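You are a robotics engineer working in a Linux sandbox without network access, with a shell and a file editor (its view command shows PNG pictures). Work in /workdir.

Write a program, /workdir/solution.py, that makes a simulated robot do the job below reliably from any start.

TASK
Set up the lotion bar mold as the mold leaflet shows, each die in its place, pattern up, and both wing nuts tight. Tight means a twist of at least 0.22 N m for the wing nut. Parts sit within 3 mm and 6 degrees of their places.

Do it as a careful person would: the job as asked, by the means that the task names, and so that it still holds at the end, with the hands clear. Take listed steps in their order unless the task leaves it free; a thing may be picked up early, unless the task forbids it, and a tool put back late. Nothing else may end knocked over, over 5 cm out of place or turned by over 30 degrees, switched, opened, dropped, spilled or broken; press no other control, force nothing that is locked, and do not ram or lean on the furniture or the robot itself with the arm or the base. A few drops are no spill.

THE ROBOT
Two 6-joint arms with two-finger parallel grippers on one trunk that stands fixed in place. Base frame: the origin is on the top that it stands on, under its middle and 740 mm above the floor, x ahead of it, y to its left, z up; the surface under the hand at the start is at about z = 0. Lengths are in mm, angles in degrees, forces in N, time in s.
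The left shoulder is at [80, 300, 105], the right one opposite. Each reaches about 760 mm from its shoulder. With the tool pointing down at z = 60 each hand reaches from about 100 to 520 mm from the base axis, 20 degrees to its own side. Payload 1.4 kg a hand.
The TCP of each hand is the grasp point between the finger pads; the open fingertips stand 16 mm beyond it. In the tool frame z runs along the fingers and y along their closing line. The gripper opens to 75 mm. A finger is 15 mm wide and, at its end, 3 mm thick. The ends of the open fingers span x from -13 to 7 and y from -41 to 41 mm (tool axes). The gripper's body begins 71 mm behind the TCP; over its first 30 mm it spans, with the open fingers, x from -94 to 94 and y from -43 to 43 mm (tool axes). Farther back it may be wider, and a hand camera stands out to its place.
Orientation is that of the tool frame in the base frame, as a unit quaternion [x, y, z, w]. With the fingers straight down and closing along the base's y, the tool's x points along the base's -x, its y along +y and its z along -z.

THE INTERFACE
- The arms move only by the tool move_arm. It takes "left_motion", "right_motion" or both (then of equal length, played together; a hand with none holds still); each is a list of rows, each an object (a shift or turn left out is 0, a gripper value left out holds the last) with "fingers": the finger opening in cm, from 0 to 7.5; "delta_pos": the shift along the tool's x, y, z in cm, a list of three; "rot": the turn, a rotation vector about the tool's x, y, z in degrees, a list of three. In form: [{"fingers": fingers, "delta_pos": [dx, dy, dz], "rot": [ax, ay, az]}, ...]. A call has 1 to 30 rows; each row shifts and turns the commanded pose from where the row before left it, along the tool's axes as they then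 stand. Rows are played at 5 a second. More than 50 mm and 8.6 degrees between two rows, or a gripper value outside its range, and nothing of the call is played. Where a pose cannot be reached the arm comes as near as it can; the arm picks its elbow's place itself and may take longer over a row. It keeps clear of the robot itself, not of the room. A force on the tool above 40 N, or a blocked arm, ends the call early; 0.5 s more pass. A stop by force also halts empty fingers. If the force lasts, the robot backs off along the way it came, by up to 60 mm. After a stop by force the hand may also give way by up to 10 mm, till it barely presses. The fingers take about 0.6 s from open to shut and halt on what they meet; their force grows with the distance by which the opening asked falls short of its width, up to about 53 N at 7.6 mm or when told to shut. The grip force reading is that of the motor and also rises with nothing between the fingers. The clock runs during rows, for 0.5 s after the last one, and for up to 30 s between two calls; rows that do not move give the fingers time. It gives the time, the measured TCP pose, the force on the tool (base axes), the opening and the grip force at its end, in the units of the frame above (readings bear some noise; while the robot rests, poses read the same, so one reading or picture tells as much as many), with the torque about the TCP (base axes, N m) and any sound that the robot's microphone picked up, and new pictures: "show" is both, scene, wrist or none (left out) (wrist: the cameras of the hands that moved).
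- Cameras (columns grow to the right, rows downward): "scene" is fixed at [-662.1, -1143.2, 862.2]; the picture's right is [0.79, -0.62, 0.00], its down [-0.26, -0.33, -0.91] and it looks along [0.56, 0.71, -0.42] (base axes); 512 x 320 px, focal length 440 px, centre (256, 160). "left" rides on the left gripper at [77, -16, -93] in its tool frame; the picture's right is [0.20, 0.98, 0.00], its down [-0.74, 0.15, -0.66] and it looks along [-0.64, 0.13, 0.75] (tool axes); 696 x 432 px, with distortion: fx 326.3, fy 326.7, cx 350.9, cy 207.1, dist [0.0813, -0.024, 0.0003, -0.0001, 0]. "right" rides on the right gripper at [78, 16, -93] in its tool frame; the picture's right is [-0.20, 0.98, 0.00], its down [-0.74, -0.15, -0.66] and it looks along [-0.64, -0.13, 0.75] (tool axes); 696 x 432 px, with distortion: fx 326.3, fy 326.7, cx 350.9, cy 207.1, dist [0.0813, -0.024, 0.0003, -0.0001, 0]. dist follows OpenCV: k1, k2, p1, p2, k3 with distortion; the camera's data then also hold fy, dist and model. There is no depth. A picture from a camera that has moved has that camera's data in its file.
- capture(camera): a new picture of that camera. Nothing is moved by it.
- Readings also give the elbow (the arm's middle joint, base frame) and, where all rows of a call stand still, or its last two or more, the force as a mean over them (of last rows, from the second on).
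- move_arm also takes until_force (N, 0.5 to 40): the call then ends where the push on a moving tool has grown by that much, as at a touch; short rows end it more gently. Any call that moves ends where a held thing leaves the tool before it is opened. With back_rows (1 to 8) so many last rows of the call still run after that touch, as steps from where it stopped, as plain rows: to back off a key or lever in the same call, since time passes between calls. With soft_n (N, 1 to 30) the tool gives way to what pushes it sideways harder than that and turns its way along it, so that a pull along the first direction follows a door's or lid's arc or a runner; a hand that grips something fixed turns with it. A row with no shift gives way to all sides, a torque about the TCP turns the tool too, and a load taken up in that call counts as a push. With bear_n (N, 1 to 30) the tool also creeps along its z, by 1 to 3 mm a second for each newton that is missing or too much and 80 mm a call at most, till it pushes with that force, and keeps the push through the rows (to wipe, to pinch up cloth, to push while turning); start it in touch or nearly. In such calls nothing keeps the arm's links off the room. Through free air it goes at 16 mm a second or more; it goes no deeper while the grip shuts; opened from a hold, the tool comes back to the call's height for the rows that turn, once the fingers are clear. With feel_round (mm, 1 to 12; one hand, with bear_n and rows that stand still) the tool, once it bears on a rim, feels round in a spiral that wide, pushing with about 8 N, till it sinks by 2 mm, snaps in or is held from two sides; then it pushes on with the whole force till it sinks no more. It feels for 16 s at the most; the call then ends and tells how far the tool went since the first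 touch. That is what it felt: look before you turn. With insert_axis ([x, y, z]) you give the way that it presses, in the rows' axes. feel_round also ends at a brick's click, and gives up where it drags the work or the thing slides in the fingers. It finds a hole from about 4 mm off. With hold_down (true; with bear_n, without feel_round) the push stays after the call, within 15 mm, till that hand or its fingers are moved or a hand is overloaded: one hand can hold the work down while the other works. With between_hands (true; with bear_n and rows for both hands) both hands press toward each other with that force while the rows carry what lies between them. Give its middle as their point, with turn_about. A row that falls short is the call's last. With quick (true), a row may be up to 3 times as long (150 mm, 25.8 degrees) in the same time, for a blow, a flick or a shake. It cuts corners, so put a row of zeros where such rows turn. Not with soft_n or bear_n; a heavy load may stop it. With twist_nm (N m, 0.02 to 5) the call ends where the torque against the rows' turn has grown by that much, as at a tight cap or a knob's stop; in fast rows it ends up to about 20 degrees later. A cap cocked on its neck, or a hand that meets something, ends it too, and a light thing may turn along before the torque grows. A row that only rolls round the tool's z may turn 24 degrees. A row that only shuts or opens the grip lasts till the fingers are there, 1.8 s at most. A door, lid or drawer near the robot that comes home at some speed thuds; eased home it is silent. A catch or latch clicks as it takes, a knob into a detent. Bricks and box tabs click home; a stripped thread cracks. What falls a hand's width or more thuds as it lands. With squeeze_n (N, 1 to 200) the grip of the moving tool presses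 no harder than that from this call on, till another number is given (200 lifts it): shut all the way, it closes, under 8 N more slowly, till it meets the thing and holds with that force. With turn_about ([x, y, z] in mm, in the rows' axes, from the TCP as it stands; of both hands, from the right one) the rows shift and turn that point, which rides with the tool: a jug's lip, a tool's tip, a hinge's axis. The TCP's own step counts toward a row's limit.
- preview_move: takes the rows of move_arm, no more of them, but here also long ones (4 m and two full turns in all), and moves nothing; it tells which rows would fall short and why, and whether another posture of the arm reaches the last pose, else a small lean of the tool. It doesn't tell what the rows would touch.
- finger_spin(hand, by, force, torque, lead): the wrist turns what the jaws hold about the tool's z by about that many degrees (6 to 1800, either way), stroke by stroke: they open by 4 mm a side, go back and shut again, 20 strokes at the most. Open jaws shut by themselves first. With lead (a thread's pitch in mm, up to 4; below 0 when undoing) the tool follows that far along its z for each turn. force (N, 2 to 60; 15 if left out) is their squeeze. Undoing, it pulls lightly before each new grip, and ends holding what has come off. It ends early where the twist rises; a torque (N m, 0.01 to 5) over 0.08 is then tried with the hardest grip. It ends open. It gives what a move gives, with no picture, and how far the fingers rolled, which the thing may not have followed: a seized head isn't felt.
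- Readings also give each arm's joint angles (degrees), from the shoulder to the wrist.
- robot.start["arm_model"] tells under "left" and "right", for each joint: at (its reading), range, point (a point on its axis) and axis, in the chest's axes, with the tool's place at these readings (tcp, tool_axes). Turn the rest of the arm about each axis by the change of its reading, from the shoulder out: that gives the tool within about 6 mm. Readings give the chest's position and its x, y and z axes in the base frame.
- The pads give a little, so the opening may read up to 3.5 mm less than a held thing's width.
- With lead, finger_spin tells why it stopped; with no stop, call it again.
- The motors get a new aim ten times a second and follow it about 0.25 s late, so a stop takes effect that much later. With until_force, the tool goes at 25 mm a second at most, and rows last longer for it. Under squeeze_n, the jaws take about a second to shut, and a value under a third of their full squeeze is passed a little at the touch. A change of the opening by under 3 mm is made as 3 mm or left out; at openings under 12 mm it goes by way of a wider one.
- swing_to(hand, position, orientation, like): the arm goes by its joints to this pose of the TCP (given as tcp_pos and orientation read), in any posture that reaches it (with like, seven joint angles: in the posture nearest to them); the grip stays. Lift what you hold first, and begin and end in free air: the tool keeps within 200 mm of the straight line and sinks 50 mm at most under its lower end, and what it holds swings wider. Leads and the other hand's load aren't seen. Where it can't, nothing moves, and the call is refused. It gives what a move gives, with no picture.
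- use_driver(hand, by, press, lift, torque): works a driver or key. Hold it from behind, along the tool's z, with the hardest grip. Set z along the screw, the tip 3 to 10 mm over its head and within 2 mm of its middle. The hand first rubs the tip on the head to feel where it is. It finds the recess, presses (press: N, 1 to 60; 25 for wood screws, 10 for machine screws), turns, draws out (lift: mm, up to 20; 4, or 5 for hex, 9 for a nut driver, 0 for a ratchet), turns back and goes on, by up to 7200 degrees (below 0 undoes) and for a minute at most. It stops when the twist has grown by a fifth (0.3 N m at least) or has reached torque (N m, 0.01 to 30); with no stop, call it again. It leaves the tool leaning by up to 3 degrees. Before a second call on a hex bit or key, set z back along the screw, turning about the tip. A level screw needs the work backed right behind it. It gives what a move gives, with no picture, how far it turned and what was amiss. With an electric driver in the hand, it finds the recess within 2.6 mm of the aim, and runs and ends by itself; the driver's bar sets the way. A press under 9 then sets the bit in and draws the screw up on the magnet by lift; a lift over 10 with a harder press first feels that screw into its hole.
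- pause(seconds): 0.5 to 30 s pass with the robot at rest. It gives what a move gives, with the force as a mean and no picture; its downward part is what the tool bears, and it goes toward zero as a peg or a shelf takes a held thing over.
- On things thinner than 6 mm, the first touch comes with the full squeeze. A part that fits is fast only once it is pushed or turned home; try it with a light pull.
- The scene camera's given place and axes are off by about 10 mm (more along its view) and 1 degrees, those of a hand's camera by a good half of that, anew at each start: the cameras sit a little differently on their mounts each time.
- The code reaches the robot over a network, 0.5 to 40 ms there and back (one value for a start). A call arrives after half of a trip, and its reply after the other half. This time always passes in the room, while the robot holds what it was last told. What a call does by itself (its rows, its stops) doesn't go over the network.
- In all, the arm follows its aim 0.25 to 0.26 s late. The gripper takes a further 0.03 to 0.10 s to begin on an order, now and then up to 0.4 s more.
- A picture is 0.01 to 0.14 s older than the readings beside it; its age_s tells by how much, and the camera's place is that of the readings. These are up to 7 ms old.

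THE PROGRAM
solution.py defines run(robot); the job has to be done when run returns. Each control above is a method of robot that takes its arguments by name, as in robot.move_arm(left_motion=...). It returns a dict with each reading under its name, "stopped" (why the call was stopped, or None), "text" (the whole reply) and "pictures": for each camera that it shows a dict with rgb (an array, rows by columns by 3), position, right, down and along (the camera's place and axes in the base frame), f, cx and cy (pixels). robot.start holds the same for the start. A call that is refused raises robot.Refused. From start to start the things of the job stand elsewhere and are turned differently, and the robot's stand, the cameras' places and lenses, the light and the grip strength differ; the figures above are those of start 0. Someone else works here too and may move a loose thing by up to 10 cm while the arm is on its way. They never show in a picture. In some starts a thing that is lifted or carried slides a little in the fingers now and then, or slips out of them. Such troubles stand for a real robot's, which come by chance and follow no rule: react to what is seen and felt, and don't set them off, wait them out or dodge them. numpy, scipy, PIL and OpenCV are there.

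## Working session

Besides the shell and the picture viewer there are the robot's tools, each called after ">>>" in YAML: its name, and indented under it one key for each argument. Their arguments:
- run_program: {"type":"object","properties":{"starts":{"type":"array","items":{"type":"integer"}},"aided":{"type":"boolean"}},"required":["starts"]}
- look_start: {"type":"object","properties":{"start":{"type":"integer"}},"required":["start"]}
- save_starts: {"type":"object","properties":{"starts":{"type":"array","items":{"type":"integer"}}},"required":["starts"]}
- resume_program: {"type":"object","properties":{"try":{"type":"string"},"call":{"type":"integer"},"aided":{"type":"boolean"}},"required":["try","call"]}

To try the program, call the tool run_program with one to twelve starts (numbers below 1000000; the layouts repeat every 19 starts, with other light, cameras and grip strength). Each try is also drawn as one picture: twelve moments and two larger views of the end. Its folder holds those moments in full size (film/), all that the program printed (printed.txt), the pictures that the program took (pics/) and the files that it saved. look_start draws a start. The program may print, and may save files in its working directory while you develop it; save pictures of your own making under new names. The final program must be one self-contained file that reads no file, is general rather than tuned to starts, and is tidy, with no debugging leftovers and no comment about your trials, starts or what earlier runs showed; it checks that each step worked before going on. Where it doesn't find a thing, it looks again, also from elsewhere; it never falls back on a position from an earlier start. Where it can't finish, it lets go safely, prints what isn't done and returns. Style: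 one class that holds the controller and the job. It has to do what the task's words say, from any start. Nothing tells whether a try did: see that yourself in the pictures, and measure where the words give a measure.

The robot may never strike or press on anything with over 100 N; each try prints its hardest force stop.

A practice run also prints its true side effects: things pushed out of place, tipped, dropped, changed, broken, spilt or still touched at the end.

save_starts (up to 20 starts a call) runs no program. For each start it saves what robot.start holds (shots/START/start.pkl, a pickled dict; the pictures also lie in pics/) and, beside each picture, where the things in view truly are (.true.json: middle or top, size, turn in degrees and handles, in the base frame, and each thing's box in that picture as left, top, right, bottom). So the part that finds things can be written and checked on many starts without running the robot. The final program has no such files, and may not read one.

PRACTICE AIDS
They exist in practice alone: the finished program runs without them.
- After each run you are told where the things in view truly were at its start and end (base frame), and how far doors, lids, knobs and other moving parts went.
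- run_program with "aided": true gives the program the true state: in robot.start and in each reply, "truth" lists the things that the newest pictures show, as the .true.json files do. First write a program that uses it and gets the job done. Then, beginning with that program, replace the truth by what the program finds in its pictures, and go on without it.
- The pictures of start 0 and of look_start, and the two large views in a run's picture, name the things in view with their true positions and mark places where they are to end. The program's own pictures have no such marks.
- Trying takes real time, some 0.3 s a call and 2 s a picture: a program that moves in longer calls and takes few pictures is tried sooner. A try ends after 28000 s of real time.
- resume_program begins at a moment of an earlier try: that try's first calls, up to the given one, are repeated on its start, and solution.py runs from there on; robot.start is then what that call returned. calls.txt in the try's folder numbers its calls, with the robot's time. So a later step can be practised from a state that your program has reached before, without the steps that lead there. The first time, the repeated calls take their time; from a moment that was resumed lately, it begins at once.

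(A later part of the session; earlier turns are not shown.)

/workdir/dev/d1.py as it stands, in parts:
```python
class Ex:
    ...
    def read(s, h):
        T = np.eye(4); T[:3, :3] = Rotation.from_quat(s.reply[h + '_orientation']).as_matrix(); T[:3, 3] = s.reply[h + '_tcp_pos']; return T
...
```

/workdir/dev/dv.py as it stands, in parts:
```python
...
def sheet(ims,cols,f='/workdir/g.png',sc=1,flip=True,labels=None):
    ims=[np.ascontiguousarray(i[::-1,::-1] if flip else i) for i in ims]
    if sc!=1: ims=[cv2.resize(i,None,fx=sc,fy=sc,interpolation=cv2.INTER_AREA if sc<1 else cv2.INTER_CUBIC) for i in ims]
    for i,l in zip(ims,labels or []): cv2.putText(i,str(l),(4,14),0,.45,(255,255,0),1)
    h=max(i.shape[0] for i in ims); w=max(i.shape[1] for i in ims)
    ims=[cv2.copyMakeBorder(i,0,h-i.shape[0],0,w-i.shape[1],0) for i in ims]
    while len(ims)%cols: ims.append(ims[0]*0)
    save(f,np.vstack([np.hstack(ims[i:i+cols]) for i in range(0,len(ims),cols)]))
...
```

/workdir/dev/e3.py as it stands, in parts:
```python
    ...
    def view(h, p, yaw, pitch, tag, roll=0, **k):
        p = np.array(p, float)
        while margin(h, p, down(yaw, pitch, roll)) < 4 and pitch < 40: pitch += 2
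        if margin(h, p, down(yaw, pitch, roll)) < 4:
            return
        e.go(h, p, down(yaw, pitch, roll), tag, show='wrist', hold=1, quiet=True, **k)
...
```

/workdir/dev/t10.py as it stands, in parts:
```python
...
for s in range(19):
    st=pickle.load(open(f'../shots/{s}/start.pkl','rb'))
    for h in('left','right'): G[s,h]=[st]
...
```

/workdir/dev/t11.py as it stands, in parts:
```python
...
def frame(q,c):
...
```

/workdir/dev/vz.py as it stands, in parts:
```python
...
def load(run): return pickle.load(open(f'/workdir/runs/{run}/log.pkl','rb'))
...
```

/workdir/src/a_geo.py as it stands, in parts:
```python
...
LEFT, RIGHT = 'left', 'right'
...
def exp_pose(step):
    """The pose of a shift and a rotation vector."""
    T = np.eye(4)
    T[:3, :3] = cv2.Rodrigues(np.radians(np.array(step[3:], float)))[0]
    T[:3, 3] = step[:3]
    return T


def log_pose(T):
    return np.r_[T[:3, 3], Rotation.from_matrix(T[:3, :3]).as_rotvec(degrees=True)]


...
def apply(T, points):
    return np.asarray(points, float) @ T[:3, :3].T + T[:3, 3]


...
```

>>> run_program:
  starts: [20,22,23,24,25,27,28,29,31,32,35,36]
  aided: true

```text
start 20: the program ran to its end; ended at 37 s after 15 calls; force stops 0; side effects: none; picture: runs/008_start20/film.png
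truly, at the start (base frame, mm): mold plate middle [293.0, 201.0, 43.0], turned 55.0 degrees; honeycomb die middle [230.0, -126.0, 12.0], turned -85.0 degrees; flower die middle [238.0, -213.0, 12.0], turned -85.0 degrees; leaf die middle [222.0, -38.0, 12.0], turned -85.0 degrees; grooved side wall middle [290.0, 531.0, 28.0], turned -86.0 degrees; grooved side wall middle [360.0, 536.0, 28.0], turned -86.0 degrees; divider middle [380.0, -13.0, 25.0], turned -85.0 degrees; divider middle [386.0, -78.0, 25.0], turned -85.0 degrees; divider middle [392.0, -144.0, 25.0], turned -85.0 degrees; divider middle [398.0, -210.0, 25.0], turned -85.0 degrees; clamp frame middle [450.0, 543.0, 19.0], turned -86.0 degrees; wing nut middle [300.0, -69.0, 16.0], turned -85.0 degrees; wing nut middle [309.0, -169.0, 16.0], turned -85.0 degrees; mold die tray middle [309.0, -118.0, 7.0], turned -85.0 degrees; mold leaflet middle [637.0, 430.0, 133.0], turned -90.0 degrees; mold wall tray middle [375.0, 537.0, 8.0], turned -86.0 degrees
truly, at the end (base frame, mm): mold plate middle [293.0, 201.0, 43.0], turned 55.0 degrees; honeycomb die middle [230.0, -126.0, 12.0], turned -85.0 degrees; flower die middle [238.0, -213.0, 12.0], turned -85.0 degrees; leaf die middle [222.0, -38.0, 12.0], turned -85.0 degrees; grooved side wall middle [290.0, 531.0, 28.0], turned -86.0 degrees; grooved side wall middle [360.0, 536.0, 28.0], turned -86.0 degrees; divider middle [380.0, -13.0, 25.0], turned -85.0 degrees; divider middle [386.0, -78.0, 25.0], turned -85.0 degrees; divider middle [392.0, -144.0, 25.0], turned -85.0 degrees; divider middle [398.0, -210.0, 25.0], turned -85.0 degrees; clamp frame middle [450.0, 543.0, 19.0], turned -86.0 degrees; wing nut middle [300.0, -69.0, 16.0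], turned -85.0 degrees; wing nut middle [309.0, -169.0, 16.0], turned -85.0 degrees; mold die tray middle [309.0, -118.0, 7.0], turned -85.0 degrees; mold wall tray middle [375.0, 537.0, 8.0], turned -86.0 degrees; stick leaflet middle [637.0, -20.0, 133.0], turned -90.0 degrees
unreach right [ 40. -26. 112.  89.  90.   0.]
unreach right [ 40. -26. 112.  89.  90.   0.]
survey None ['right hand out of reach, approached as far as the arm can']
unreach right [  0. -26. 112.  89.  90.   0.]
unreach right [  0. -26. 112.  89.  90.   0.]
survey None ['right hand out of reach, approached as far as the arm can']
unreach left [-30.  60.  23.  94.  88. -26.]
unreach right [39. 49. 43. 88. 90. 34.]
unreach left [-30.  60.  23.  94.  88. -26.]
unreach right [39. 49. 43. 88. 90. 34.]
near None ['left hand out of reach, approached as far as the arm can']

start 22: the program ran to its end; ended at 37 s after 15 calls; force stops 0; side effects: none; picture: runs/008_start22/film.png
truly, at the start (base frame, mm): mold plate middle [334.0, 129.0, 43.0], turned 22.0 degrees; honeycomb die middle [219.0, -239.0, 12.0], turned -89.0 degrees; flower die middle [221.0, -327.0, 12.0], turned -89.0 degrees; leaf die middle [217.0, -151.0, 12.0], turned -89.0 degrees; grooved side wall middle [260.0, 481.0, 28.0], turned -108.0 degrees; grooved side wall middle [326.0, 459.0, 28.0], turned -108.0 degrees; divider middle [377.0, -137.0, 25.0], turned -89.0 degrees; divider middle [378.0, -203.0, 25.0], turned -89.0 degrees; divider middle [380.0, -269.0, 25.0], turned -89.0 degrees; divider middle [381.0, -335.0, 25.0], turned -89.0 degrees; clamp frame middle [411.0, 431.0, 19.0], turned -108.0 degrees; wing nut middle [293.0, -187.0, 16.0], turned -89.0 degrees; wing nut middle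 [295.0, -287.0, 16.0], turned -89.0 degrees; mold die tray middle [299.0, -237.0, 7.0], turned -89.0 degrees; mold wall tray middle [340.0, 454.0, 8.0], turned -108.0 degrees; mold leaflet middle [637.0, 330.0, 133.0], turned -90.0 degrees
truly, at the end (base frame, mm): mold plate middle [334.0, 129.0, 43.0], turned 22.0 degrees; honeycomb die middle [219.0, -239.0, 12.0], turned -89.0 degrees; flower die middle [221.0, -327.0, 12.0], turned -89.0 degrees; leaf die middle [217.0, -151.0, 12.0], turned -89.0 degrees; grooved side wall middle [260.0, 481.0, 28.0], turned -108.0 degrees; grooved side wall middle [326.0, 459.0, 28.0], turned -108.0 degrees; divider middle [377.0, -137.0, 25.0], turned -89.0 degrees; divider middle [378.0, -203.0, 25.0], turned -89.0 degrees; divider middle [380.0, -269.0, 25.0], turned -89.0 degrees; divider middle [381.0, -335.0, 25.0], turned -89.0 degrees; clamp frame middle [411.0, 431.0, 19.0], turned -108.0 degrees; wing nut middle [293.0, -187.0, 16.0], turned -89.0 degrees; wing nut middle [295.0, -287.0, 16.0], turned -89.0 degrees; mold die tray middle [299.0, -237.0, 7.0], turned -89.0 degrees; mold wall tray middle [340.0, 454.0, 8.0], turned -108.0 degrees; mold leaflet middle [637.0, 330.0, 133.0], turned -90.0 degrees
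unreach right [ 40. -26. 112.  89.  90.   0.]
unreach right [ 40. -26. 112.  89.  90.   0.]
survey None ['right hand out of reach, approached as far as the arm can']
unreach right [  0. -26. 112.  89.  90.   0.]
unreach right [  0. -26. 112.  89.  90.   0.]
survey None ['right hand out of reach, approached as far as the arm can']

start 23: the program ran to its end; ended at 38 s after 15 calls; force stops 0; side effects: none; picture: runs/008_start23/film.png
truly, at the start (base frame, mm): mold plate middle [338.0, 135.0, 43.0], turned -155.0 degrees; honeycomb die middle [270.0, -210.0, 12.0], turned -78.0 degrees; flower die middle [289.0, -296.0, 12.0], turned -78.0 degrees; leaf die middle [251.0, -124.0, 12.0], turned -78.0 degrees; grooved side wall middle [254.0, 434.0, 28.0], turned -68.0 degrees; grooved side wall middle [319.0, 460.0, 28.0], turned -68.0 degrees; divider middle [405.0, -79.0, 25.0], turned -78.0 degrees; divider middle [419.0, -143.0, 25.0], turned -78.0 degrees; divider middle [433.0, -208.0, 25.0], turned -78.0 degrees; divider middle [447.0, -272.0, 25.0], turned -78.0 degrees; clamp frame middle [403.0, 494.0, 19.0], turned -68.0 degrees; wing nut middle [332.0, -145.0, 16.0], turned -78.0 degrees; wing nut middle [354.0, -243.0, 16.0], turned -78.0 degrees; mold die tray middle [348.0, -193.0, 7.0], turned -78.0 degrees; mold wall tray middle [333.0, 466.0, 8.0], turned -68.0 degrees; mold leaflet middle [637.0, 330.0, 133.0], turned -90.0 degrees
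truly, at the end (base frame, mm): mold plate middle [338.0, 135.0, 43.0], turned -155.0 degrees; honeycomb die middle [270.0, -210.0, 12.0], turned -78.0 degrees; flower die middle [289.0, -296.0, 12.0], turned -78.0 degrees; leaf die middle [251.0, -124.0, 12.0], turned -78.0 degrees; grooved side wall middle [254.0, 434.0, 28.0], turned -68.0 degrees; grooved side wall middle [319.0, 460.0, 28.0], turned -68.0 degrees; divider middle [405.0, -79.0, 25.0], turned -78.0 degrees; divider middle [419.0, -143.0, 25.0], turned -78.0 degrees; divider middle [433.0, -208.0, 25.0], turned -78.0 degrees; divider middle [447.0, -272.0, 25.0], turned -78.0 degrees; clamp frame middle [403.0, 494.0, 19.0], turned -68.0 degrees; wing nut middle [332.0, -145.0, 16.0], turned -78.0 degrees; wing nut middle [354.0, -243.0, 16.0], turned -78.0 degrees; mold die tray middle [348.0, -193.0, 7.0], turned -78.0 degrees; mold leaflet middle [637.0, 330.0, 133.0], turned -90.0 degrees; mold wall tray middle [333.0, 466.0, 8.0], turned -68.0 degrees
unreach right [ 40. -26. 112.  89.  90.   0.]
unreach right [ 40. -26. 112.  89.  90.   0.]
survey None ['right hand out of reach, approached as far as the arm can']
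unreach right [  0. -26. 112.  89.  90.   0.]
unreach right [  0. -26. 112.  89.  90.   0.]
survey None ['right hand out of reach, approached as far as the arm can']

start 24: the program ran to its end; ended at 37 s after 15 calls; force stops 0; side effects: none; picture: runs/008_start24/film.png
truly, at the start (base frame, mm): mold plate middle [314.0, 98.0, 43.0], turned 47.0 degrees; honeycomb die middle [240.0, -208.0, 12.0], turned -87.0 degrees; flower die middle [244.0, -296.0, 12.0], turned -87.0 degrees; leaf die middle [236.0, -120.0, 12.0], turned -87.0 degrees; grooved side wall middle [253.0, 411.0, 28.0], turned -90.0 degrees; grooved side wall middle [323.0, 411.0, 28.0], turned -90.0 degrees; divider middle [396.0, -102.0, 25.0], turned -87.0 degrees; divider middle [399.0, -168.0, 25.0], turned -87.0 degrees; divider middle [402.0, -234.0, 25.0], turned -87.0 degrees; divider middle [405.0, -300.0, 25.0], turned -87.0 degrees; clamp frame middle [413.0, 412.0, 19.0], turned -90.0 degrees; wing nut middle [313.0, -155.0, 16.0], turned -87.0 degrees; wing nut middle [318.0, -255.0, 16.0], turned -87.0 degrees; mold wall tray middle [338.0, 411.0, 8.0], turned -90.0 degrees; mold die tray middle [320.0, -205.0, 7.0], turned -87.0 degrees; mold leaflet middle [600.0, 336.0, 133.0], turned -90.0 degrees
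truly, at the end (base frame, mm): mold plate middle [314.0, 98.0, 43.0], turned 47.0 degrees; honeycomb die middle [240.0, -208.0, 12.0], turned -87.0 degrees; flower die middle [244.0, -296.0, 12.0], turned -87.0 degrees; leaf die middle [236.0, -120.0, 12.0], turned -87.0 degrees; grooved side wall middle [253.0, 411.0, 28.0], turned -90.0 degrees; grooved side wall middle [323.0, 411.0, 28.0], turned -90.0 degrees; divider middle [396.0, -102.0, 25.0], turned -87.0 degrees; divider middle [399.0, -168.0, 25.0], turned -87.0 degrees; divider middle [402.0, -234.0, 25.0], turned -87.0 degrees; divider middle [405.0, -300.0, 25.0], turned -87.0 degrees; clamp frame middle [413.0, 412.0, 19.0], turned -90.0 degrees; wing nut middle [313.0, -155.0, 16.0], turned -87.0 degrees; wing nut middle [318.0, -255.0, 16.0], turned -87.0 degrees; mold die tray middle [320.0, -205.0, 7.0], turned -87.0 degrees; mold wall tray middle [338.0, 411.0, 8.0], turned -90.0 degrees; mold leaflet middle [600.0, 336.0, 133.0], turned -90.0 degrees
unreach right [ 40. -26. 112.  89.  90.   0.]
unreach right [ 40. -26. 112.  89.  90.   0.]
survey None ['right hand out of reach, approached as far as the arm can']
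unreach right [  0. -26. 112.  89.  90.   0.]
unreach right [  0. -26. 112.  89.  90.   0.]
survey None ['right hand out of reach, approached as far as the arm can']

start 25: the program ran to its end; ended at 33 s after 15 calls; force stops 0; side effects: none; picture: runs/008_start25/film.png
truly, at the start (base frame, mm): mold plate middle [291.0, 124.0, 43.0], turned 19.0 degrees; honeycomb die middle [205.0, -248.0, 12.0], turned -94.0 degrees; flower die middle [199.0, -336.0, 12.0], turned -94.0 degrees; grooved side wall middle [194.0, 445.0, 28.0], turned -88.0 degrees; grooved side wall middle [264.0, 448.0, 28.0], turned -88.0 degrees; divider middle [371.0, -160.0, 25.0], turned -94.0 degrees; divider middle [367.0, -226.0, 25.0], turned -94.0 degrees; divider middle [362.0, -292.0, 25.0], turned -94.0 degrees; divider middle [358.0, -358.0, 25.0], turned -94.0 degrees; clamp frame middle [354.0, 451.0, 19.0], turned -88.0 degrees; wing nut middle [283.0, -203.0, 16.0], turned -94.0 degrees; wing nut middle [276.0, -303.0, 16.0], turned -94.0 degrees; mold leaflet middle [575.0, 326.0, 133.0], turned -91.0 degrees; mold die tray middle [285.0, -253.0, 7.0], turned -94.0 degrees; mold wall tray middle [279.0, 448.0, 8.0], turned -88.0 degrees; stick leaflet middle [587.0, -120.0, 133.0], turned -90.0 degrees
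truly, at the end (base frame, mm): mold plate middle [291.0, 124.0, 43.0], turned 19.0 degrees; honeycomb die middle [205.0, -248.0, 12.0], turned -94.0 degrees; flower die middle [199.0, -336.0, 12.0], turned -94.0 degrees; leaf die middle [211.0, -160.0, 12.0], turned -94.0 degrees; grooved side wall middle [194.0, 445.0, 28.0], turned -88.0 degrees; grooved side wall middle [264.0, 448.0, 28.0], turned -88.0 degrees; divider middle [371.0, -160.0, 25.0], turned -94.0 degrees; divider middle [367.0, -226.0, 25.0], turned -94.0 degrees; divider middle [362.0, -292.0, 25.0], turned -94.0 degrees; divider middle [358.0, -358.0, 25.0], turned -94.0 degrees; clamp frame middle [354.0, 451.0, 19.0], turned -88.0 degrees; wing nut middle [283.0, -203.0, 16.0], turned -94.0 degrees; wing nut middle [276.0, -303.0, 16.0], turned -94.0 degrees; mold die tray middle [285.0, -253.0, 7.0], turned -94.0 degrees; stick leaflet middle [587.0, -120.0, 133.0], turned -90.0 degrees; mold leaflet middle [575.0, 326.0, 133.0], turned -91.0 degrees
unreach right [ 40. -26. 112.  89.  90.   0.]
unreach right [ 40. -26. 112.  89.  90.   0.]
survey None ['right hand out of reach, approached as far as the arm can']
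unreach right [  0. -26. 112.  89.  90.   0.]
unreach right [  0. -26. 112.  89.  90.   0.]
survey None ['right hand out of reach, approached as far as the arm can']
cal None ['right hand out of reach, approached as far as the arm can']

start 27: the program ran to its end; ended at 37 s after 15 calls; force stops 0; side effects: none; picture: runs/008_start27/film.png
truly, at the start (base frame, mm): mold plate middle [266.0, 131.0, 43.0], turned -144.0 degrees; honeycomb die middle [256.0, -190.0, 12.0], turned -104.0 degrees; flower die middle [235.0, -275.0, 12.0], turned -104.0 degrees; leaf die middle [278.0, -104.0, 12.0], turned -104.0 degrees; grooved side wall middle [278.0, 471.0, 28.0], turned -102.0 degrees; grooved side wall middle [347.0, 457.0, 28.0], turned -102.0 degrees; divider middle [436.0, -133.0, 25.0], turned -104.0 degrees; divider middle [420.0, -197.0, 25.0], turned -104.0 degrees; divider middle [403.0, -261.0, 25.0], turned -104.0 degrees; divider middle [387.0, -325.0, 25.0], turned -104.0 degrees; clamp frame middle [435.0, 439.0, 19.0], turned -102.0 degrees; wing nut middle [341.0, -160.0, 16.0], turned -104.0 degrees; wing nut middle [317.0, -257.0, 16.0], turned -104.0 degrees; mold die tray middle [334.0, -209.0, 7.0], turned -104.0 degrees; mold wall tray middle [362.0, 454.0, 8.0], turned -102.0 degrees; mold leaflet middle [636.0, 345.0, 133.0], turned -90.0 degrees
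truly, at the end (base frame, mm): mold plate middle [266.0, 131.0, 43.0], turned -144.0 degrees; honeycomb die middle [256.0, -190.0, 12.0], turned -104.0 degrees; flower die middle [235.0, -275.0, 12.0], turned -104.0 degrees; leaf die middle [278.0, -104.0, 12.0], turned -104.0 degrees; grooved side wall middle [278.0, 471.0, 28.0], turned -102.0 degrees; grooved side wall middle [347.0, 457.0, 28.0], turned -102.0 degrees; divider middle [436.0, -133.0, 25.0], turned -104.0 degrees; divider middle [420.0, -197.0, 25.0], turned -104.0 degrees; divider middle [403.0, -261.0, 25.0], turned -104.0 degrees; divider middle [387.0, -325.0, 25.0], turned -104.0 degrees; clamp frame middle [435.0, 439.0, 19.0], turned -102.0 degrees; wing nut middle [341.0, -160.0, 16.0], turned -104.0 degrees; wing nut middle [317.0, -257.0, 16.0], turned -104.0 degrees; mold die tray middle [334.0, -209.0, 7.0], turned -104.0 degrees; mold wall tray middle [362.0, 454.0, 8.0], turned -102.0 degrees; stick leaflet middle [637.0, -120.0, 133.0], turned -90.0 degrees
unreach right [ 40. -26. 112.  89.  90.   0.]
unreach right [ 40. -26. 112.  89.  90.   0.]
survey None ['right hand out of reach, approached as far as the arm can']
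unreach right [  0. -26. 112.  89.  90.   0.]
unreach right [  0. -26. 112.  89.  90.   0.]
survey None ['right hand out of reach, approached as far as the arm can']

start 28: the program ran to its end; ended at 37 s after 15 calls; force stops 0; side effects: none; picture: runs/008_start28/film.png
truly, at the start (base frame, mm): mold plate middle [359.0, 164.0, 43.0], turned 27.0 degrees; honeycomb die middle [259.0, -165.0, 12.0], turned -74.0 degrees; flower die middle [283.0, -250.0, 12.0], turned -74.0 degrees; leaf die middle [236.0, -81.0, 12.0], turned -74.0 degrees; grooved side wall middle [271.0, 470.0, 28.0], turned -84.0 degrees; grooved side wall middle [341.0, 477.0, 28.0], turned -84.0 degrees; divider middle [387.0, -27.0, 25.0], turned -74.0 degrees; divider middle [404.0, -90.0, 25.0], turned -74.0 degrees; divider middle [422.0, -154.0, 25.0], turned -74.0 degrees; divider middle [440.0, -217.0, 25.0], turned -74.0 degrees; clamp frame middle [430.0, 487.0, 19.0], turned -84.0 degrees; wing nut middle [318.0, -97.0, 16.0], turned -74.0 degrees; wing nut middle [345.0, -193.0, 16.0], turned -74.0 degrees; mold die tray middle [336.0, -144.0, 7.0], turned -74.0 degrees; mold wall tray middle [356.0, 479.0, 8.0], turned -84.0 degrees; mold leaflet middle [627.0, 374.0, 133.0], turned -92.0 degrees
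truly, at the end (base frame, mm): mold plate middle [359.0, 164.0, 43.0], turned 27.0 degrees; honeycomb die middle [259.0, -165.0, 12.0], turned -74.0 degrees; flower die middle [283.0, -250.0, 12.0], turned -74.0 degrees; leaf die middle [236.0, -81.0, 12.0], turned -74.0 degrees; grooved side wall middle [271.0, 470.0, 28.0], turned -84.0 degrees; grooved side wall middle [341.0, 477.0, 28.0], turned -84.0 degrees; divider middle [387.0, -27.0, 25.0], turned -74.0 degrees; divider middle [404.0, -90.0, 25.0], turned -74.0 degrees; divider middle [422.0, -154.0, 25.0], turned -74.0 degrees; divider middle [440.0, -217.0, 25.0], turned -74.0 degrees; clamp frame middle [430.0, 487.0, 19.0], turned -84.0 degrees; wing nut middle [318.0, -97.0, 16.0], turned -74.0 degrees; wing nut middle [345.0, -193.0, 16.0], turned -74.0 degrees; mold die tray middle [336.0, -144.0, 7.0], turned -74.0 degrees; mold leaflet middle [627.0, 374.0, 133.0], turned -92.0 degrees; mold wall tray middle [356.0, 479.0, 8.0], turned -84.0 degrees
unreach right [ 40. -26. 112.  89.  90.   0.]
unreach right [ 40. -26. 112.  89.  90.   0.]
survey None ['right hand out of reach, approached as far as the arm can']
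unreach right [  0. -26. 112.  89.  90.   0.]
unreach right [  0. -26. 112.  89.  90.   0.]
survey None ['right hand out of reach, approached as far as the arm can']
unreach right [38. 49. 42. 88. 90. 22.]
unreach right [38. 49. 42. 88. 90. 22.]

start 29: the program ran to its end; ended at 37 s after 15 calls; force stops 0; side effects: none; picture: runs/008_start29/film.png
truly, at the start (base frame, mm): mold plate middle [377.0, 133.0, 43.0], turned 34.0 degrees; honeycomb die middle [237.0, -183.0, 12.0], turned -94.0 degrees; flower die middle [232.0, -270.0, 12.0], turned -94.0 degrees; leaf die middle [243.0, -95.0, 12.0], turned -94.0 degrees; grooved side wall middle [220.0, 506.0, 28.0], turned -91.0 degrees; grooved side wall middle [290.0, 504.0, 28.0], turned -91.0 degrees; divider middle [403.0, -94.0, 25.0], turned -94.0 degrees; divider middle [399.0, -159.0, 25.0], turned -94.0 degrees; divider middle [395.0, -225.0, 25.0], turned -94.0 degrees; divider middle [391.0, -291.0, 25.0], turned -94.0 degrees; clamp frame middle [380.0, 502.0, 19.0], turned -91.0 degrees; wing nut middle [315.0, -137.0, 16.0], turned -94.0 degrees; wing nut middle [309.0, -237.0, 16.0], turned -94.0 degrees; mold die tray middle [317.0, -188.0, 7.0], turned -94.0 degrees; mold leaflet middle [637.0, 380.0, 133.0], turned -90.0 degrees; mold wall tray middle [305.0, 504.0, 8.0], turned -91.0 degrees
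truly, at the end (base frame, mm): mold plate middle [377.0, 133.0, 43.0], turned 34.0 degrees; honeycomb die middle [237.0, -183.0, 12.0], turned -94.0 degrees; flower die middle [232.0, -270.0, 12.0], turned -94.0 degrees; leaf die middle [243.0, -95.0, 12.0], turned -94.0 degrees; grooved side wall middle [220.0, 506.0, 28.0], turned -91.0 degrees; grooved side wall middle [290.0, 504.0, 28.0], turned -91.0 degrees; divider middle [403.0, -94.0, 25.0], turned -94.0 degrees; divider middle [399.0, -159.0, 25.0], turned -94.0 degrees; divider middle [395.0, -225.0, 25.0], turned -94.0 degrees; divider middle [391.0, -291.0, 25.0], turned -94.0 degrees; clamp frame middle [380.0, 502.0, 19.0], turned -91.0 degrees; wing nut middle [315.0, -137.0, 16.0], turned -94.0 degrees; wing nut middle [309.0, -237.0, 16.0], turned -94.0 degrees; mold die tray middle [317.0, -188.0, 7.0], turned -94.0 degrees; stick leaflet middle [637.0, -70.0, 133.0], turned -90.0 degrees; mold leaflet middle [637.0, 380.0, 133.0], turned -90.0 degrees
unreach right [ 40. -26. 112.  89.  90.   0.]
unreach right [ 40. -26. 112.  89.  90.   0.]
survey None ['right hand out of reach, approached as far as the arm can']
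unreach right [  0. -26. 112.  89.  90.   0.]
unreach right [  0. -26. 112.  89.  90.   0.]
survey None ['right hand out of reach, approached as far as the arm can']

start 31: the program ran to its end; ended at 36 s after 15 calls; force stops 0; side effects: none; picture: runs/008_start31/film.png
truly, at the start (base frame, mm): mold plate middle [371.0, 174.0, 43.0], turned -164.0 degrees; honeycomb die middle [266.0, -92.0, 12.0], turned -99.0 degrees; flower die middle [252.0, -179.0, 12.0], turned -99.0 degrees; leaf die middle [279.0, -5.0, 12.0], turned -99.0 degrees; grooved side wall middle [248.0, 603.0, 28.0], turned -117.0 degrees; grooved side wall middle [310.0, 571.0, 28.0], turned -117.0 degrees; divider middle [439.0, -19.0, 25.0], turned -99.0 degrees; divider middle [429.0, -84.0, 25.0], turned -99.0 degrees; divider middle [419.0, -149.0, 25.0], turned -99.0 degrees; divider middle [408.0, -215.0, 25.0], turned -99.0 degrees; clamp frame middle [390.0, 529.0, 19.0], turned -117.0 degrees; wing nut middle [347.0, -54.0, 16.0], turned -99.0 degrees; wing nut middle [332.0, -153.0, 16.0], turned -99.0 degrees; mold die tray middle [345.0, -104.0, 7.0], turned -99.0 degrees; mold leaflet middle [625.0, 458.0, 133.0], turned -89.0 degrees; mold wall tray middle [324.0, 564.0, 8.0], turned -117.0 degrees
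truly, at the end (base frame, mm): mold plate middle [371.0, 174.0, 43.0], turned -164.0 degrees; honeycomb die middle [266.0, -92.0, 12.0], turned -99.0 degrees; flower die middle [252.0, -179.0, 12.0], turned -99.0 degrees; leaf die middle [279.0, -5.0, 12.0], turned -99.0 degrees; grooved side wall middle [248.0, 603.0, 28.0], turned -117.0 degrees; grooved side wall middle [310.0, 571.0, 28.0], turned -117.0 degrees; divider middle [439.0, -19.0, 25.0], turned -99.0 degrees; divider middle [429.0, -84.0, 25.0], turned -99.0 degrees; divider middle [419.0, -149.0, 25.0], turned -99.0 degrees; divider middle [408.0, -215.0, 25.0], turned -99.0 degrees; clamp frame middle [390.0, 529.0, 19.0], turned -117.0 degrees; wing nut middle [347.0, -54.0, 16.0], turned -99.0 degrees; wing nut middle [332.0, -153.0, 16.0], turned -99.0 degrees; mold die tray middle [345.0, -104.0, 7.0], turned -99.0 degrees; stick leaflet middle [637.0, -20.0, 133.0], turned -90.0 degrees; mold leaflet middle [625.0, 458.0, 133.0], turned -89.0 degrees
unreach right [ 40. -26. 112.  89.  90.   0.]
unreach right [ 40. -26. 112.  89.  90.   0.]
survey None ['right hand out of reach, approached as far as the arm can']
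unreach right [  0. -26. 112.  89.  90.   0.]
unreach right [  0. -26. 112.  89.  90.   0.]
survey None ['right hand out of reach, approached as far as the arm can']
unreach right [ 33.  65.  14. 101.  90.  42.]
unreach right [ 33.  65.  14. 101.  90.  42.]
near None ['right hand out of reach, approached as far as the arm can']

start 32: the program ran to its end; ended at 37 s after 15 calls; force stops 0; side effects: none; picture: runs/008_start32/film.png
truly, at the start (base frame, mm): mold plate middle [342.0, 95.0, 43.0], turned -39.0 degrees; honeycomb die middle [249.0, -224.0, 12.0], turned -86.0 degrees; flower die middle [255.0, -312.0, 12.0], turned -86.0 degrees; leaf die middle [243.0, -137.0, 12.0], turned -86.0 degrees; grooved side wall middle [247.0, 435.0, 28.0], turned -75.0 degrees; grooved side wall middle [315.0, 453.0, 28.0], turned -75.0 degrees; divider middle [402.0, -115.0, 25.0], turned -86.0 degrees; divider middle [407.0, -181.0, 25.0], turned -86.0 degrees; divider middle [411.0, -246.0, 25.0], turned -86.0 degrees; divider middle [416.0, -312.0, 25.0], turned -86.0 degrees; clamp frame middle [402.0, 475.0, 19.0], turned -75.0 degrees; wing nut middle [321.0, -169.0, 16.0], turned -86.0 degrees; wing nut middle [327.0, -269.0, 16.0], turned -86.0 degrees; mold die tray middle [329.0, -219.0, 7.0], turned -86.0 degrees; mold wall tray middle [329.0, 456.0, 8.0], turned -75.0 degrees; mold leaflet middle [623.0, 322.0, 133.0], turned -88.0 degrees
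truly, at the end (base frame, mm): mold plate middle [342.0, 95.0, 43.0], turned -39.0 degrees; honeycomb die middle [249.0, -224.0, 12.0], turned -86.0 degrees; flower die middle [255.0, -312.0, 12.0], turned -86.0 degrees; leaf die middle [243.0, -137.0, 12.0], turned -86.0 degrees; grooved side wall middle [247.0, 435.0, 28.0], turned -75.0 degrees; grooved side wall middle [315.0, 453.0, 28.0], turned -75.0 degrees; divider middle [402.0, -115.0, 25.0], turned -86.0 degrees; divider middle [407.0, -181.0, 25.0], turned -86.0 degrees; divider middle [411.0, -246.0, 25.0], turned -86.0 degrees; divider middle [416.0, -312.0, 25.0], turned -86.0 degrees; clamp frame middle [402.0, 475.0, 19.0], turned -75.0 degrees; wing nut middle [321.0, -169.0, 16.0], turned -86.0 degrees; wing nut middle [327.0, -269.0, 16.0], turned -86.0 degrees; mold die tray middle [329.0, -219.0, 7.0], turned -86.0 degrees; mold leaflet middle [623.0, 322.0, 133.0], turned -88.0 degrees; stick leaflet middle [637.0, -120.0, 133.0], turned -90.0 degrees
unreach right [ 40. -26. 112.  89.  90.   0.]
unreach right [ 40. -26. 112.  89.  90.   0.]
survey None ['right hand out of reach, approached as far as the arm can']
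unreach right [  0. -26. 112.  89.  90.   0.]
unreach right [  0. -26. 112.  89.  90.   0.]
survey None ['right hand out of reach, approached as far as the arm can']

start 35: the program ran to its end; ended at 38 s after 15 calls; force stops 0; side effects: none; picture: runs/008_start35/film.png
truly, at the start (base frame, mm): mold plate middle [295.0, 107.0, 43.0], turned 170.0 degrees; honeycomb die middle [283.0, -236.0, 12.0], turned -99.0 degrees; flower die middle [270.0, -323.0, 12.0], turned -99.0 degrees; grooved side wall middle [280.0, 420.0, 28.0], turned -91.0 degrees; grooved side wall middle [350.0, 420.0, 28.0], turned -91.0 degrees; divider middle [456.0, -162.0, 25.0], turned -99.0 degrees; divider middle [446.0, -227.0, 25.0], turned -99.0 degrees; divider middle [436.0, -292.0, 25.0], turned -99.0 degrees; divider middle [426.0, -358.0, 25.0], turned -99.0 degrees; clamp frame middle [440.0, 419.0, 19.0], turned -91.0 degrees; wing nut middle [365.0, -198.0, 16.0], turned -99.0 degrees; wing nut middle [350.0, -297.0, 16.0], turned -99.0 degrees; mold die tray middle [362.0, -248.0, 7.0], turned -99.0 degrees; mold wall tray middle [365.0, 419.0, 8.0], turned -91.0 degrees; mold leaflet middle [623.0, 330.0, 133.0], turned -89.0 degrees; stick leaflet middle [637.0, -120.0, 133.0], turned -90.0 degrees
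truly, at the end (base frame, mm): mold plate middle [295.0, 107.0, 43.0], turned 170.0 degrees; honeycomb die middle [283.0, -236.0, 12.0], turned -99.0 degrees; flower die middle [270.0, -323.0, 12.0], turned -99.0 degrees; leaf die middle [296.0, -149.0, 12.0], turned -99.0 degrees; grooved side wall middle [280.0, 420.0, 28.0], turned -91.0 degrees; grooved side wall middle [350.0, 420.0, 28.0], turned -91.0 degrees; divider middle [456.0, -162.0, 25.0], turned -99.0 degrees; divider middle [446.0, -227.0, 25.0], turned -99.0 degrees; divider middle [436.0, -292.0, 25.0], turned -99.0 degrees; divider middle [426.0, -358.0, 25.0], turned -99.0 degrees; clamp frame middle [440.0, 419.0, 19.0], turned -91.0 degrees; wing nut middle [365.0, -198.0, 16.0], turned -99.0 degrees; wing nut middle [350.0, -297.0, 16.0], turned -99.0 degrees; mold die tray middle [362.0, -248.0, 7.0], turned -99.0 degrees; mold wall tray middle [365.0, 419.0, 8.0], turned -91.0 degrees; stick leaflet middle [637.0, -120.0, 133.0], turned -90.0 degrees
unreach right [ 40. -26. 112.  89.  90.   0.]
unreach right [ 40. -26. 112.  89.  90.   0.]
survey None ['right hand out of reach, approached as far as the arm can']
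unreach right [  0. -26. 112.  89.  90.   0.]
unreach right [  0. -26. 112.  89.  90.   0.]
survey None ['right hand out of reach, approached as far as the arm can']

start 36: the program ran to its end; ended at 35 s after 15 calls; force stops 0; side effects: none; picture: runs/008_start36/film.png
truly, at the start (base frame, mm): mold plate middle [358.0, 201.0, 43.0], turned -64.0 degrees; honeycomb die middle [243.0, -110.0, 12.0], turned -91.0 degrees; leaf die middle [244.0, -22.0, 12.0], turned -91.0 degrees; grooved side wall middle [219.0, 577.0, 28.0], turned -105.0 degrees; divider middle [403.0, -144.0, 25.0], turned -91.0 degrees; divider middle [403.0, -210.0, 25.0], turned -91.0 degrees; clamp frame middle [374.0, 535.0, 19.0], turned -105.0 degrees; mold die tray middle [323.0, -111.0, 7.0], turned -91.0 degrees; mold leaflet middle [615.0, 459.0, 133.0], turned -88.0 degrees; mold wall tray middle [301.0, 555.0, 8.0], turned -105.0 degrees; stick leaflet middle [637.0, -20.0, 133.0], turned -90.0 degrees; box leaflet middle [637.0, -620.0, 133.0], turned -90.0 degrees; stick refill tray middle [478.0, -105.0, -211.0], turned -90.0 degrees
truly, at the end (base frame, mm): mold plate middle [358.0, 201.0, 43.0], turned -64.0 degrees; honeycomb die middle [243.0, -110.0, 12.0], turned -91.0 degrees; flower die middle [243.0, -198.0, 12.0], turned -91.0 degrees; leaf die middle [244.0, -22.0, 12.0], turned -91.0 degrees; grooved side wall middle [219.0, 577.0, 28.0], turned -105.0 degrees; divider middle [404.0, -12.0, 25.0], turned -91.0 degrees; divider middle [404.0, -78.0, 25.0], turned -91.0 degrees; divider middle [403.0, -144.0, 25.0], turned -91.0 degrees; divider middle [403.0, -210.0, 25.0], turned -91.0 degrees; clamp frame middle [374.0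, 535.0, 19.0], turned -105.0 degrees; wing nut middle [319.0, -61.0, 16.0], turned -91.0 degrees; wing nut middle [318.0, -161.0, 16.0], turned -91.0 degrees; mold die tray middle [323.0, -111.0, 7.0], turned -91.0 degrees; stick leaflet middle [637.0, -20.0, 133.0], turned -90.0 degrees; mold leaflet middle [615.0, 459.0, 133.0], turned -88.0 degrees; mold wall tray middle [301.0, 555.0, 8.0], turned -105.0 degrees
unreach right [ 40. -26. 112.  89.  90.   0.]
unreach right [ 40. -26. 112.  89.  90.   0.]
survey None ['right hand out of reach, approached as far as the arm can']
unreach right [  0. -26. 112.  89.  90.   0.]
unreach right [  0. -26. 112.  89.  90.   0.]
survey None ['right hand out of reach, approached as far as the arm can']
```

```bash
cd /workdir; cat > src/b_cam.py <<'E'

# ---------------------------------------------------------------- pictures

# The outline of a finger in the tool frame, with y counted from its inner face.
FINGER_OUTLINE = np.array([[7.4, 22.48, -48], [7.13, 7.56, -11.67], [7.04, 2.73, 16.12],
                           [5.7, 0.19, 16.57], [-6.75, -0.36, 13.73], [-29.7, 0.9, -12.5]])
FINGER_SOLIDS = [np.array([[7.1, 0, 16.6], [7.1, 2.8, 16.2], [-7, 0, 14], [7.2, 7.6, -11.7],
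                           [7.2, 0, -11.7], [-29, 0, -11.7], [-22, 5, -11.7]]),
                 np.array([[7.2, 7.6, -11.7], [7.2, 0, -11.7], [-29, 0, -11.7], [-22, 5, -11.7],
                           [7.4, 25, -54], [7.4, 25, -70], [7.4, -12, -70], [-80, 0, -68], [-45, 1, -30]])]
GRIPPER_FACE = np.array(list(product([-94, -38], [-43, 43], [-71]))), 


def project(view, points):
    """Pixels of points that are given in the camera's frame."""
    return points[..., :2] / np.maximum(points[..., 2:], 1) * view.focal + view.centre


def sample(image, pixels):
    flat = pixels.reshape(len(pixels), -1, 2).astype(np.float32)
    values = cv2.remap(image, flat[..., 0], flat[..., 1], cv2.INTER_LINEAR, borderMode=cv2.BORDER_CONSTANT)
    return values.reshape(pixels.shape[:-1] + image.shape[2:])


def paint(image, pixels, value=1):
    """Fills the convex hull of some pixels."""
    corners = np.round(np.clip(pixels, -1e5, 1e5) * 16).astype(np.int32)
    cv2.fillConvexPoly(image, cv2.convexHull(corners), value, shift=4)


def develop(picture):
    """A picture without its distortion, in linear light."""
    focal = np.array([picture['f'], picture['fy']])
    centre = np.array([picture['cx'], picture['cy']]) - 0.5
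    K = np.array([[focal[0], 0, centre[0]], [0, focal[1], centre[1]], [0, 0, 1]])
    rows, columns = picture['rgb'].shape[:2]
    maps = cv2.initUndistortRectifyMap(K, np.array(picture['dist'], float), None, K, (columns, rows), cv2.CV_32FC1)
    light = ((picture['rgb'] / 255) ** 2.2).astype(np.float32)
    light = np.maximum(cv2.GaussianBlur(cv2.remap(light, *maps, cv2.INTER_CUBIC), (0, 0), 0.7), 0)
    inside = (maps[0] > 3) & (maps[0] < columns - 4) & (maps[1] > 3) & (maps[1] < rows - 4)
    return SimpleNamespace(focal=focal, centre=centre, light=light, clear=inside.astype(np.float32))

E
cd dev; cat > mk.py <<'E'
import glob
exec(''.join(open(f).read() for f in sorted(glob.glob('/workdir/src/[a-c]_*.py'))))
from dv import *
E
python3 - <<'E'
from mk import *
_,C=pickle.load(open('fing.pkl','rb'))
ims=[]
import vz
L=vz.load('004_start3')
for i,h in((15,'left'),(18,'left'),(19,'left'),(21,'left'),(41,'right'),(36,'right')):
    d=L[i]; v=develop(d['pictures'][h]); im=(255*np.clip(v.light,0,1)**.3).astype(np.uint8); g=d[h+'_finger_gap']
    for s in(-1,1):
        for S in FINGER_SOLIDS:
            u=project(v,apply(C[3,h],(S+[0,g/2,0])*[1,s,1])); cv2.polylines(im,[cv2.convexHull(u.round().astype(np.int32))],True,(255,0,0))
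    for z in(-71,):
      for x in(-94,-60,-30,0):
        u=project(v,apply(C[3,h],[[x,-43,z],[x,43,z]])); cv2.polylines(im,[u.round().astype(np.int32)],True,(0,255,255))
    ims.append(im)
sheet(ims,2)
E
```

```text
(no output)
```

View /workdir/g.png

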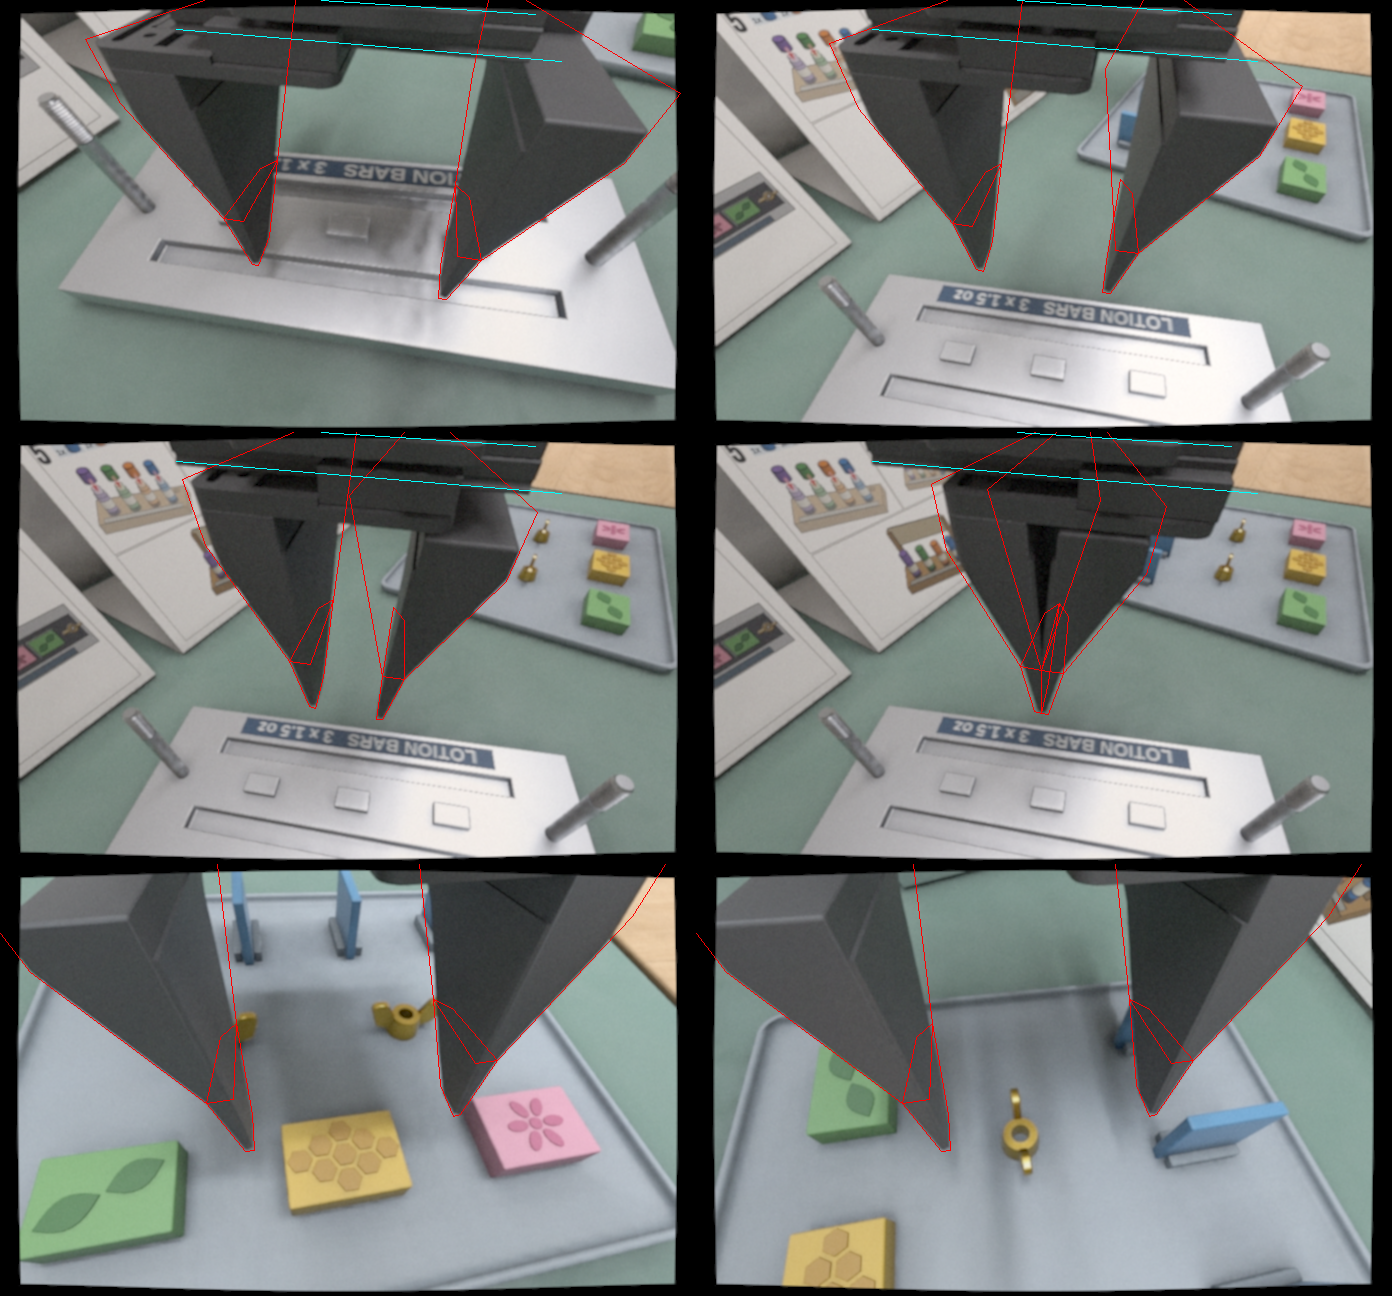

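```bash
cd /workdir; python3 - <<'E'
s=open('src/b_cam.py').read()
a=s.index('FINGER_SOLIDS'); b=s.index('def project')
s=s[:a]+'''FINGER_WAIST = [[7.2, 7.6, -11.7], [7.2, 0, -11.7], [-29, 0, -11.7], [-22, 5, -11.7]]
FINGER_SOLIDS = [np.array(FINGER_WAIST + [[7.1, 0, 16.6], [7.1, 2.8, 16.2], [-7, 0, 14]]),
                 np.array(FINGER_WAIST + [[7.4, 24, -51], [7.4, 24, -65], [7.4, 0, -65], [-80, 0, -68], [-45, 1, -30]])]
GRIPPER_BODY = np.array(list(product([7], [-50, 50], [-55, -95])))


'''+s[b:]
s+='''
def mask_gripper(view, mount, gap):
    """Strikes the fingers and the gripper's body from the usable pixels."""
    covered = np.zeros(view.clear.shape, np.uint8)
    solids = [(solid + [0, gap / 2, 0]) * [1, side, 1] for solid in FINGER_SOLIDS for side in (-1, 1)]
    for solid in solids + [GRIPPER_BODY]:
        paint(covered, project(view, apply(inv(mount), solid)))
    view.clear *= 1 - cv2.dilate(covered, np.ones((7, 7)))


def find_edges(view, pixels, normals, reach, member=None):
    """Looks along the normals for the edge that leads out of the pixels of `member`.

    Gives the distance to each edge and a weight, which is 0 where there is none.
    """
    steps = np.arange(-reach - 3, reach + 3.1, 0.5)
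    line = pixels[:, None] + steps[:, None] * normals[:, None]
    along = normals[:, None, ::-1] * [-1.2, 1.2]
    light = sum(sample(view.light, line + k * along) for k in (-1, 0, 1)) / 3
    slope = np.zeros(line.shape[:2])
    slope[:, 1:-1] = norm(light[:, 2:] - light[:, :-2], axis=2)
    contrast = slope / (norm(light, axis=2) + 0.01)
    peak = (slope >= np.roll(slope, 1, 1)) & (slope > np.roll(slope, -1, 1)) & (abs(steps) <= reach)
    score = peak * (contrast > 0.05) * np.minimum(contrast / 0.15, 1) * (sample(view.clear, line) > 0.99)
    if member is not None:
        share = sum(sample(member, line + k * along) for k in (-1, 0, 1)) / 3
        drop = sum(np.roll(share, k, 1) - np.roll(share, -k, 1) for k in (3, 4, 5)) / 3
        score *= drop * (drop > 0.25)
    best = (score * np.exp(-(steps / reach) ** 2)).argmax(1).clip(1, len(steps) - 2)
    rows = np.arange(len(pixels))
    before, top, after = (slope[rows, best + k] for k in (-1, 0, 1))
    fine = 0.25 * (before - after) / np.minimum(before - 2 * top + after, -1e-9)
    return steps[best] + fine.clip(-0.5, 0.5), score[rows, best]


def image_motion(view, T, points, directions):
    """Pixels and edge normals of model points, and how a small move of the model shifts them."""
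    seen = apply(T, points)
    pixels = project(view, seen)
    normals = project(view, apply(T, points + 0.1 * directions[0])) - pixels
    normals = normals[:, ::-1] * [-1, 1] / (norm(normals, axis=1, keepdims=True) + 1e-12)
    outward = project(view, apply(T, points + 0.1 * directions[1])) - pixels
    normals *= np.sign((normals * outward).sum(1, keepdims=True))
    scaled = normals * view.focal
    gradient = np.c_[scaled, -(scaled * seen[:, :2]).sum(1) / seen[:, 2]] / seen[:, 2:] @ T[:3, :3]
    return pixels, normals, np.c_[gradient, np.radians(np.cross(points, gradient))]


def fit_mount(view, nominal, gap):
    """The camera's true pose in the tool frame, from the outline of the open fingers."""
    points, tangents = [], []
    for side in (-1, 1):
        corners = (FINGER_OUTLINE + [0, gap / 2, 0]) * [1, side, 1]
        for a, b, count in zip(corners, corners[1:], (16, 12, 2, 6, 14)):
            points += [a + t * (b - a) for t in np.linspace(0, 1, count + 2)[1:-1]]
            tangents += [side * (b - a) / norm(b - a)] * count
    points, tangents = np.array(points), np.array(tangents)
    directions = np.array([tangents, np.cross(tangents, points - nominal[:3, 3]) / 100])
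    normals = image_motion(view, inv(nominal), points, directions)[1]
    shade = np.log(cv2.GaussianBlur(view.light.max(2), (0, 0), 1) + 0.002)
    shifts = np.array(list(product(range(-14, 15), range(-14, 15), range(-24, 25, 2))), float)
    pixels = project(view, apply(inv(nominal), points) + shifts[:, None])
    step = (sample(shade, pixels + 3 * normals) - sample(shade, pixels - 3 * normals)).clip(-0.8, 0.8).mean(1)
    T = exp_pose([*shifts[step.argmax()], 0, 0, 0]) @ inv(nominal)
    stiffness = np.diag(1 / np.array([5, 4, 6, 0.5, 0.5, 0.5]) ** 2)
    for reach in (6, 4, 3, 3, 2, 2, 2):
        pixels, normals, J = image_motion(view, T, points, directions)
        offset, weight = find_edges(view, pixels, normals, reach)
        weight *= sample(shade, pixels + 3 * normals) > sample(shade, pixels - 3 * normals)
        weight /= (1 + (offset / (0.2 * reach)) ** 2) * 0.4 ** 2
        T = T @ exp_pose(np.linalg.solve(J.T * weight @ J + stiffness,
                                         J.T @ (weight * offset) - stiffness @ log_pose(nominal @ T)))
    return inv(T), np.mean((weight > 0) & (abs(offset) < 0.7))


def reported_poses(reply, hand):
    """The tool's pose as it is read, and the camera's pose in the tool frame as it is told."""
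    tool = np.eye(4)
    tool[:3, :3] = Rotation.from_quat(reply[hand + '_orientation']).as_matrix()
    tool[:3, 3] = reply[hand + '_tcp_pos']
    if hand not in reply.get('pictures', {}):
        return tool, None
    picture = reply['pictures'][hand]
    camera = np.eye(4)
    camera[:3, :3] = Rotation.from_matrix(np.c_[picture['right'], picture['down'], picture['along']]).as_matrix()
    camera[:3, 3] = picture['position']
    return tool, inv(tool) @ camera

'''
open('src/b_cam.py','w').write(s)
E
cd dev; python3 - <<'E'
from mk import *
import time
_,C=pickle.load(open('fing.pkl','rb'))
t=time.time(); E=[];Q=[]
for s in range(19):
    st=pickle.load(open(f'../shots/{s}/start.pkl','rb'))
    for h in(LEFT,RIGHT):
        v=develop(st['pictures'][h]); M,q=fit_mount(v,reported_poses(st,h)[1],75); E.append(log_pose(C[s,h]@M)); Q.append(q)
print(time.time()-t); E=np.array(E); print(E.mean(0),E.std(0),abs(E).max(0)); print(np.array(Q))
E
```

```text
4.935603380203247
[ 2.36 -2.19  5.09  0.04  0.06  0.09] [ 9.97  9.68 21.2   0.56  0.37  0.49] [20.83 18.48 34.76  1.51  0.93  1.53]
[0.17 0.15 0.12 0.09 0.11 0.1  0.13 0.07 0.11 0.03 0.14 0.13 0.14 0.07 0.07 0.12 0.08 0.15 0.11 0.18 0.14 0.24 0.08 0.05 0.07 0.13 0.1  0.08 0.13 0.1  0.09 0.11 0.14
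 0.14 0.09 0.1  0.12 0.01]
```

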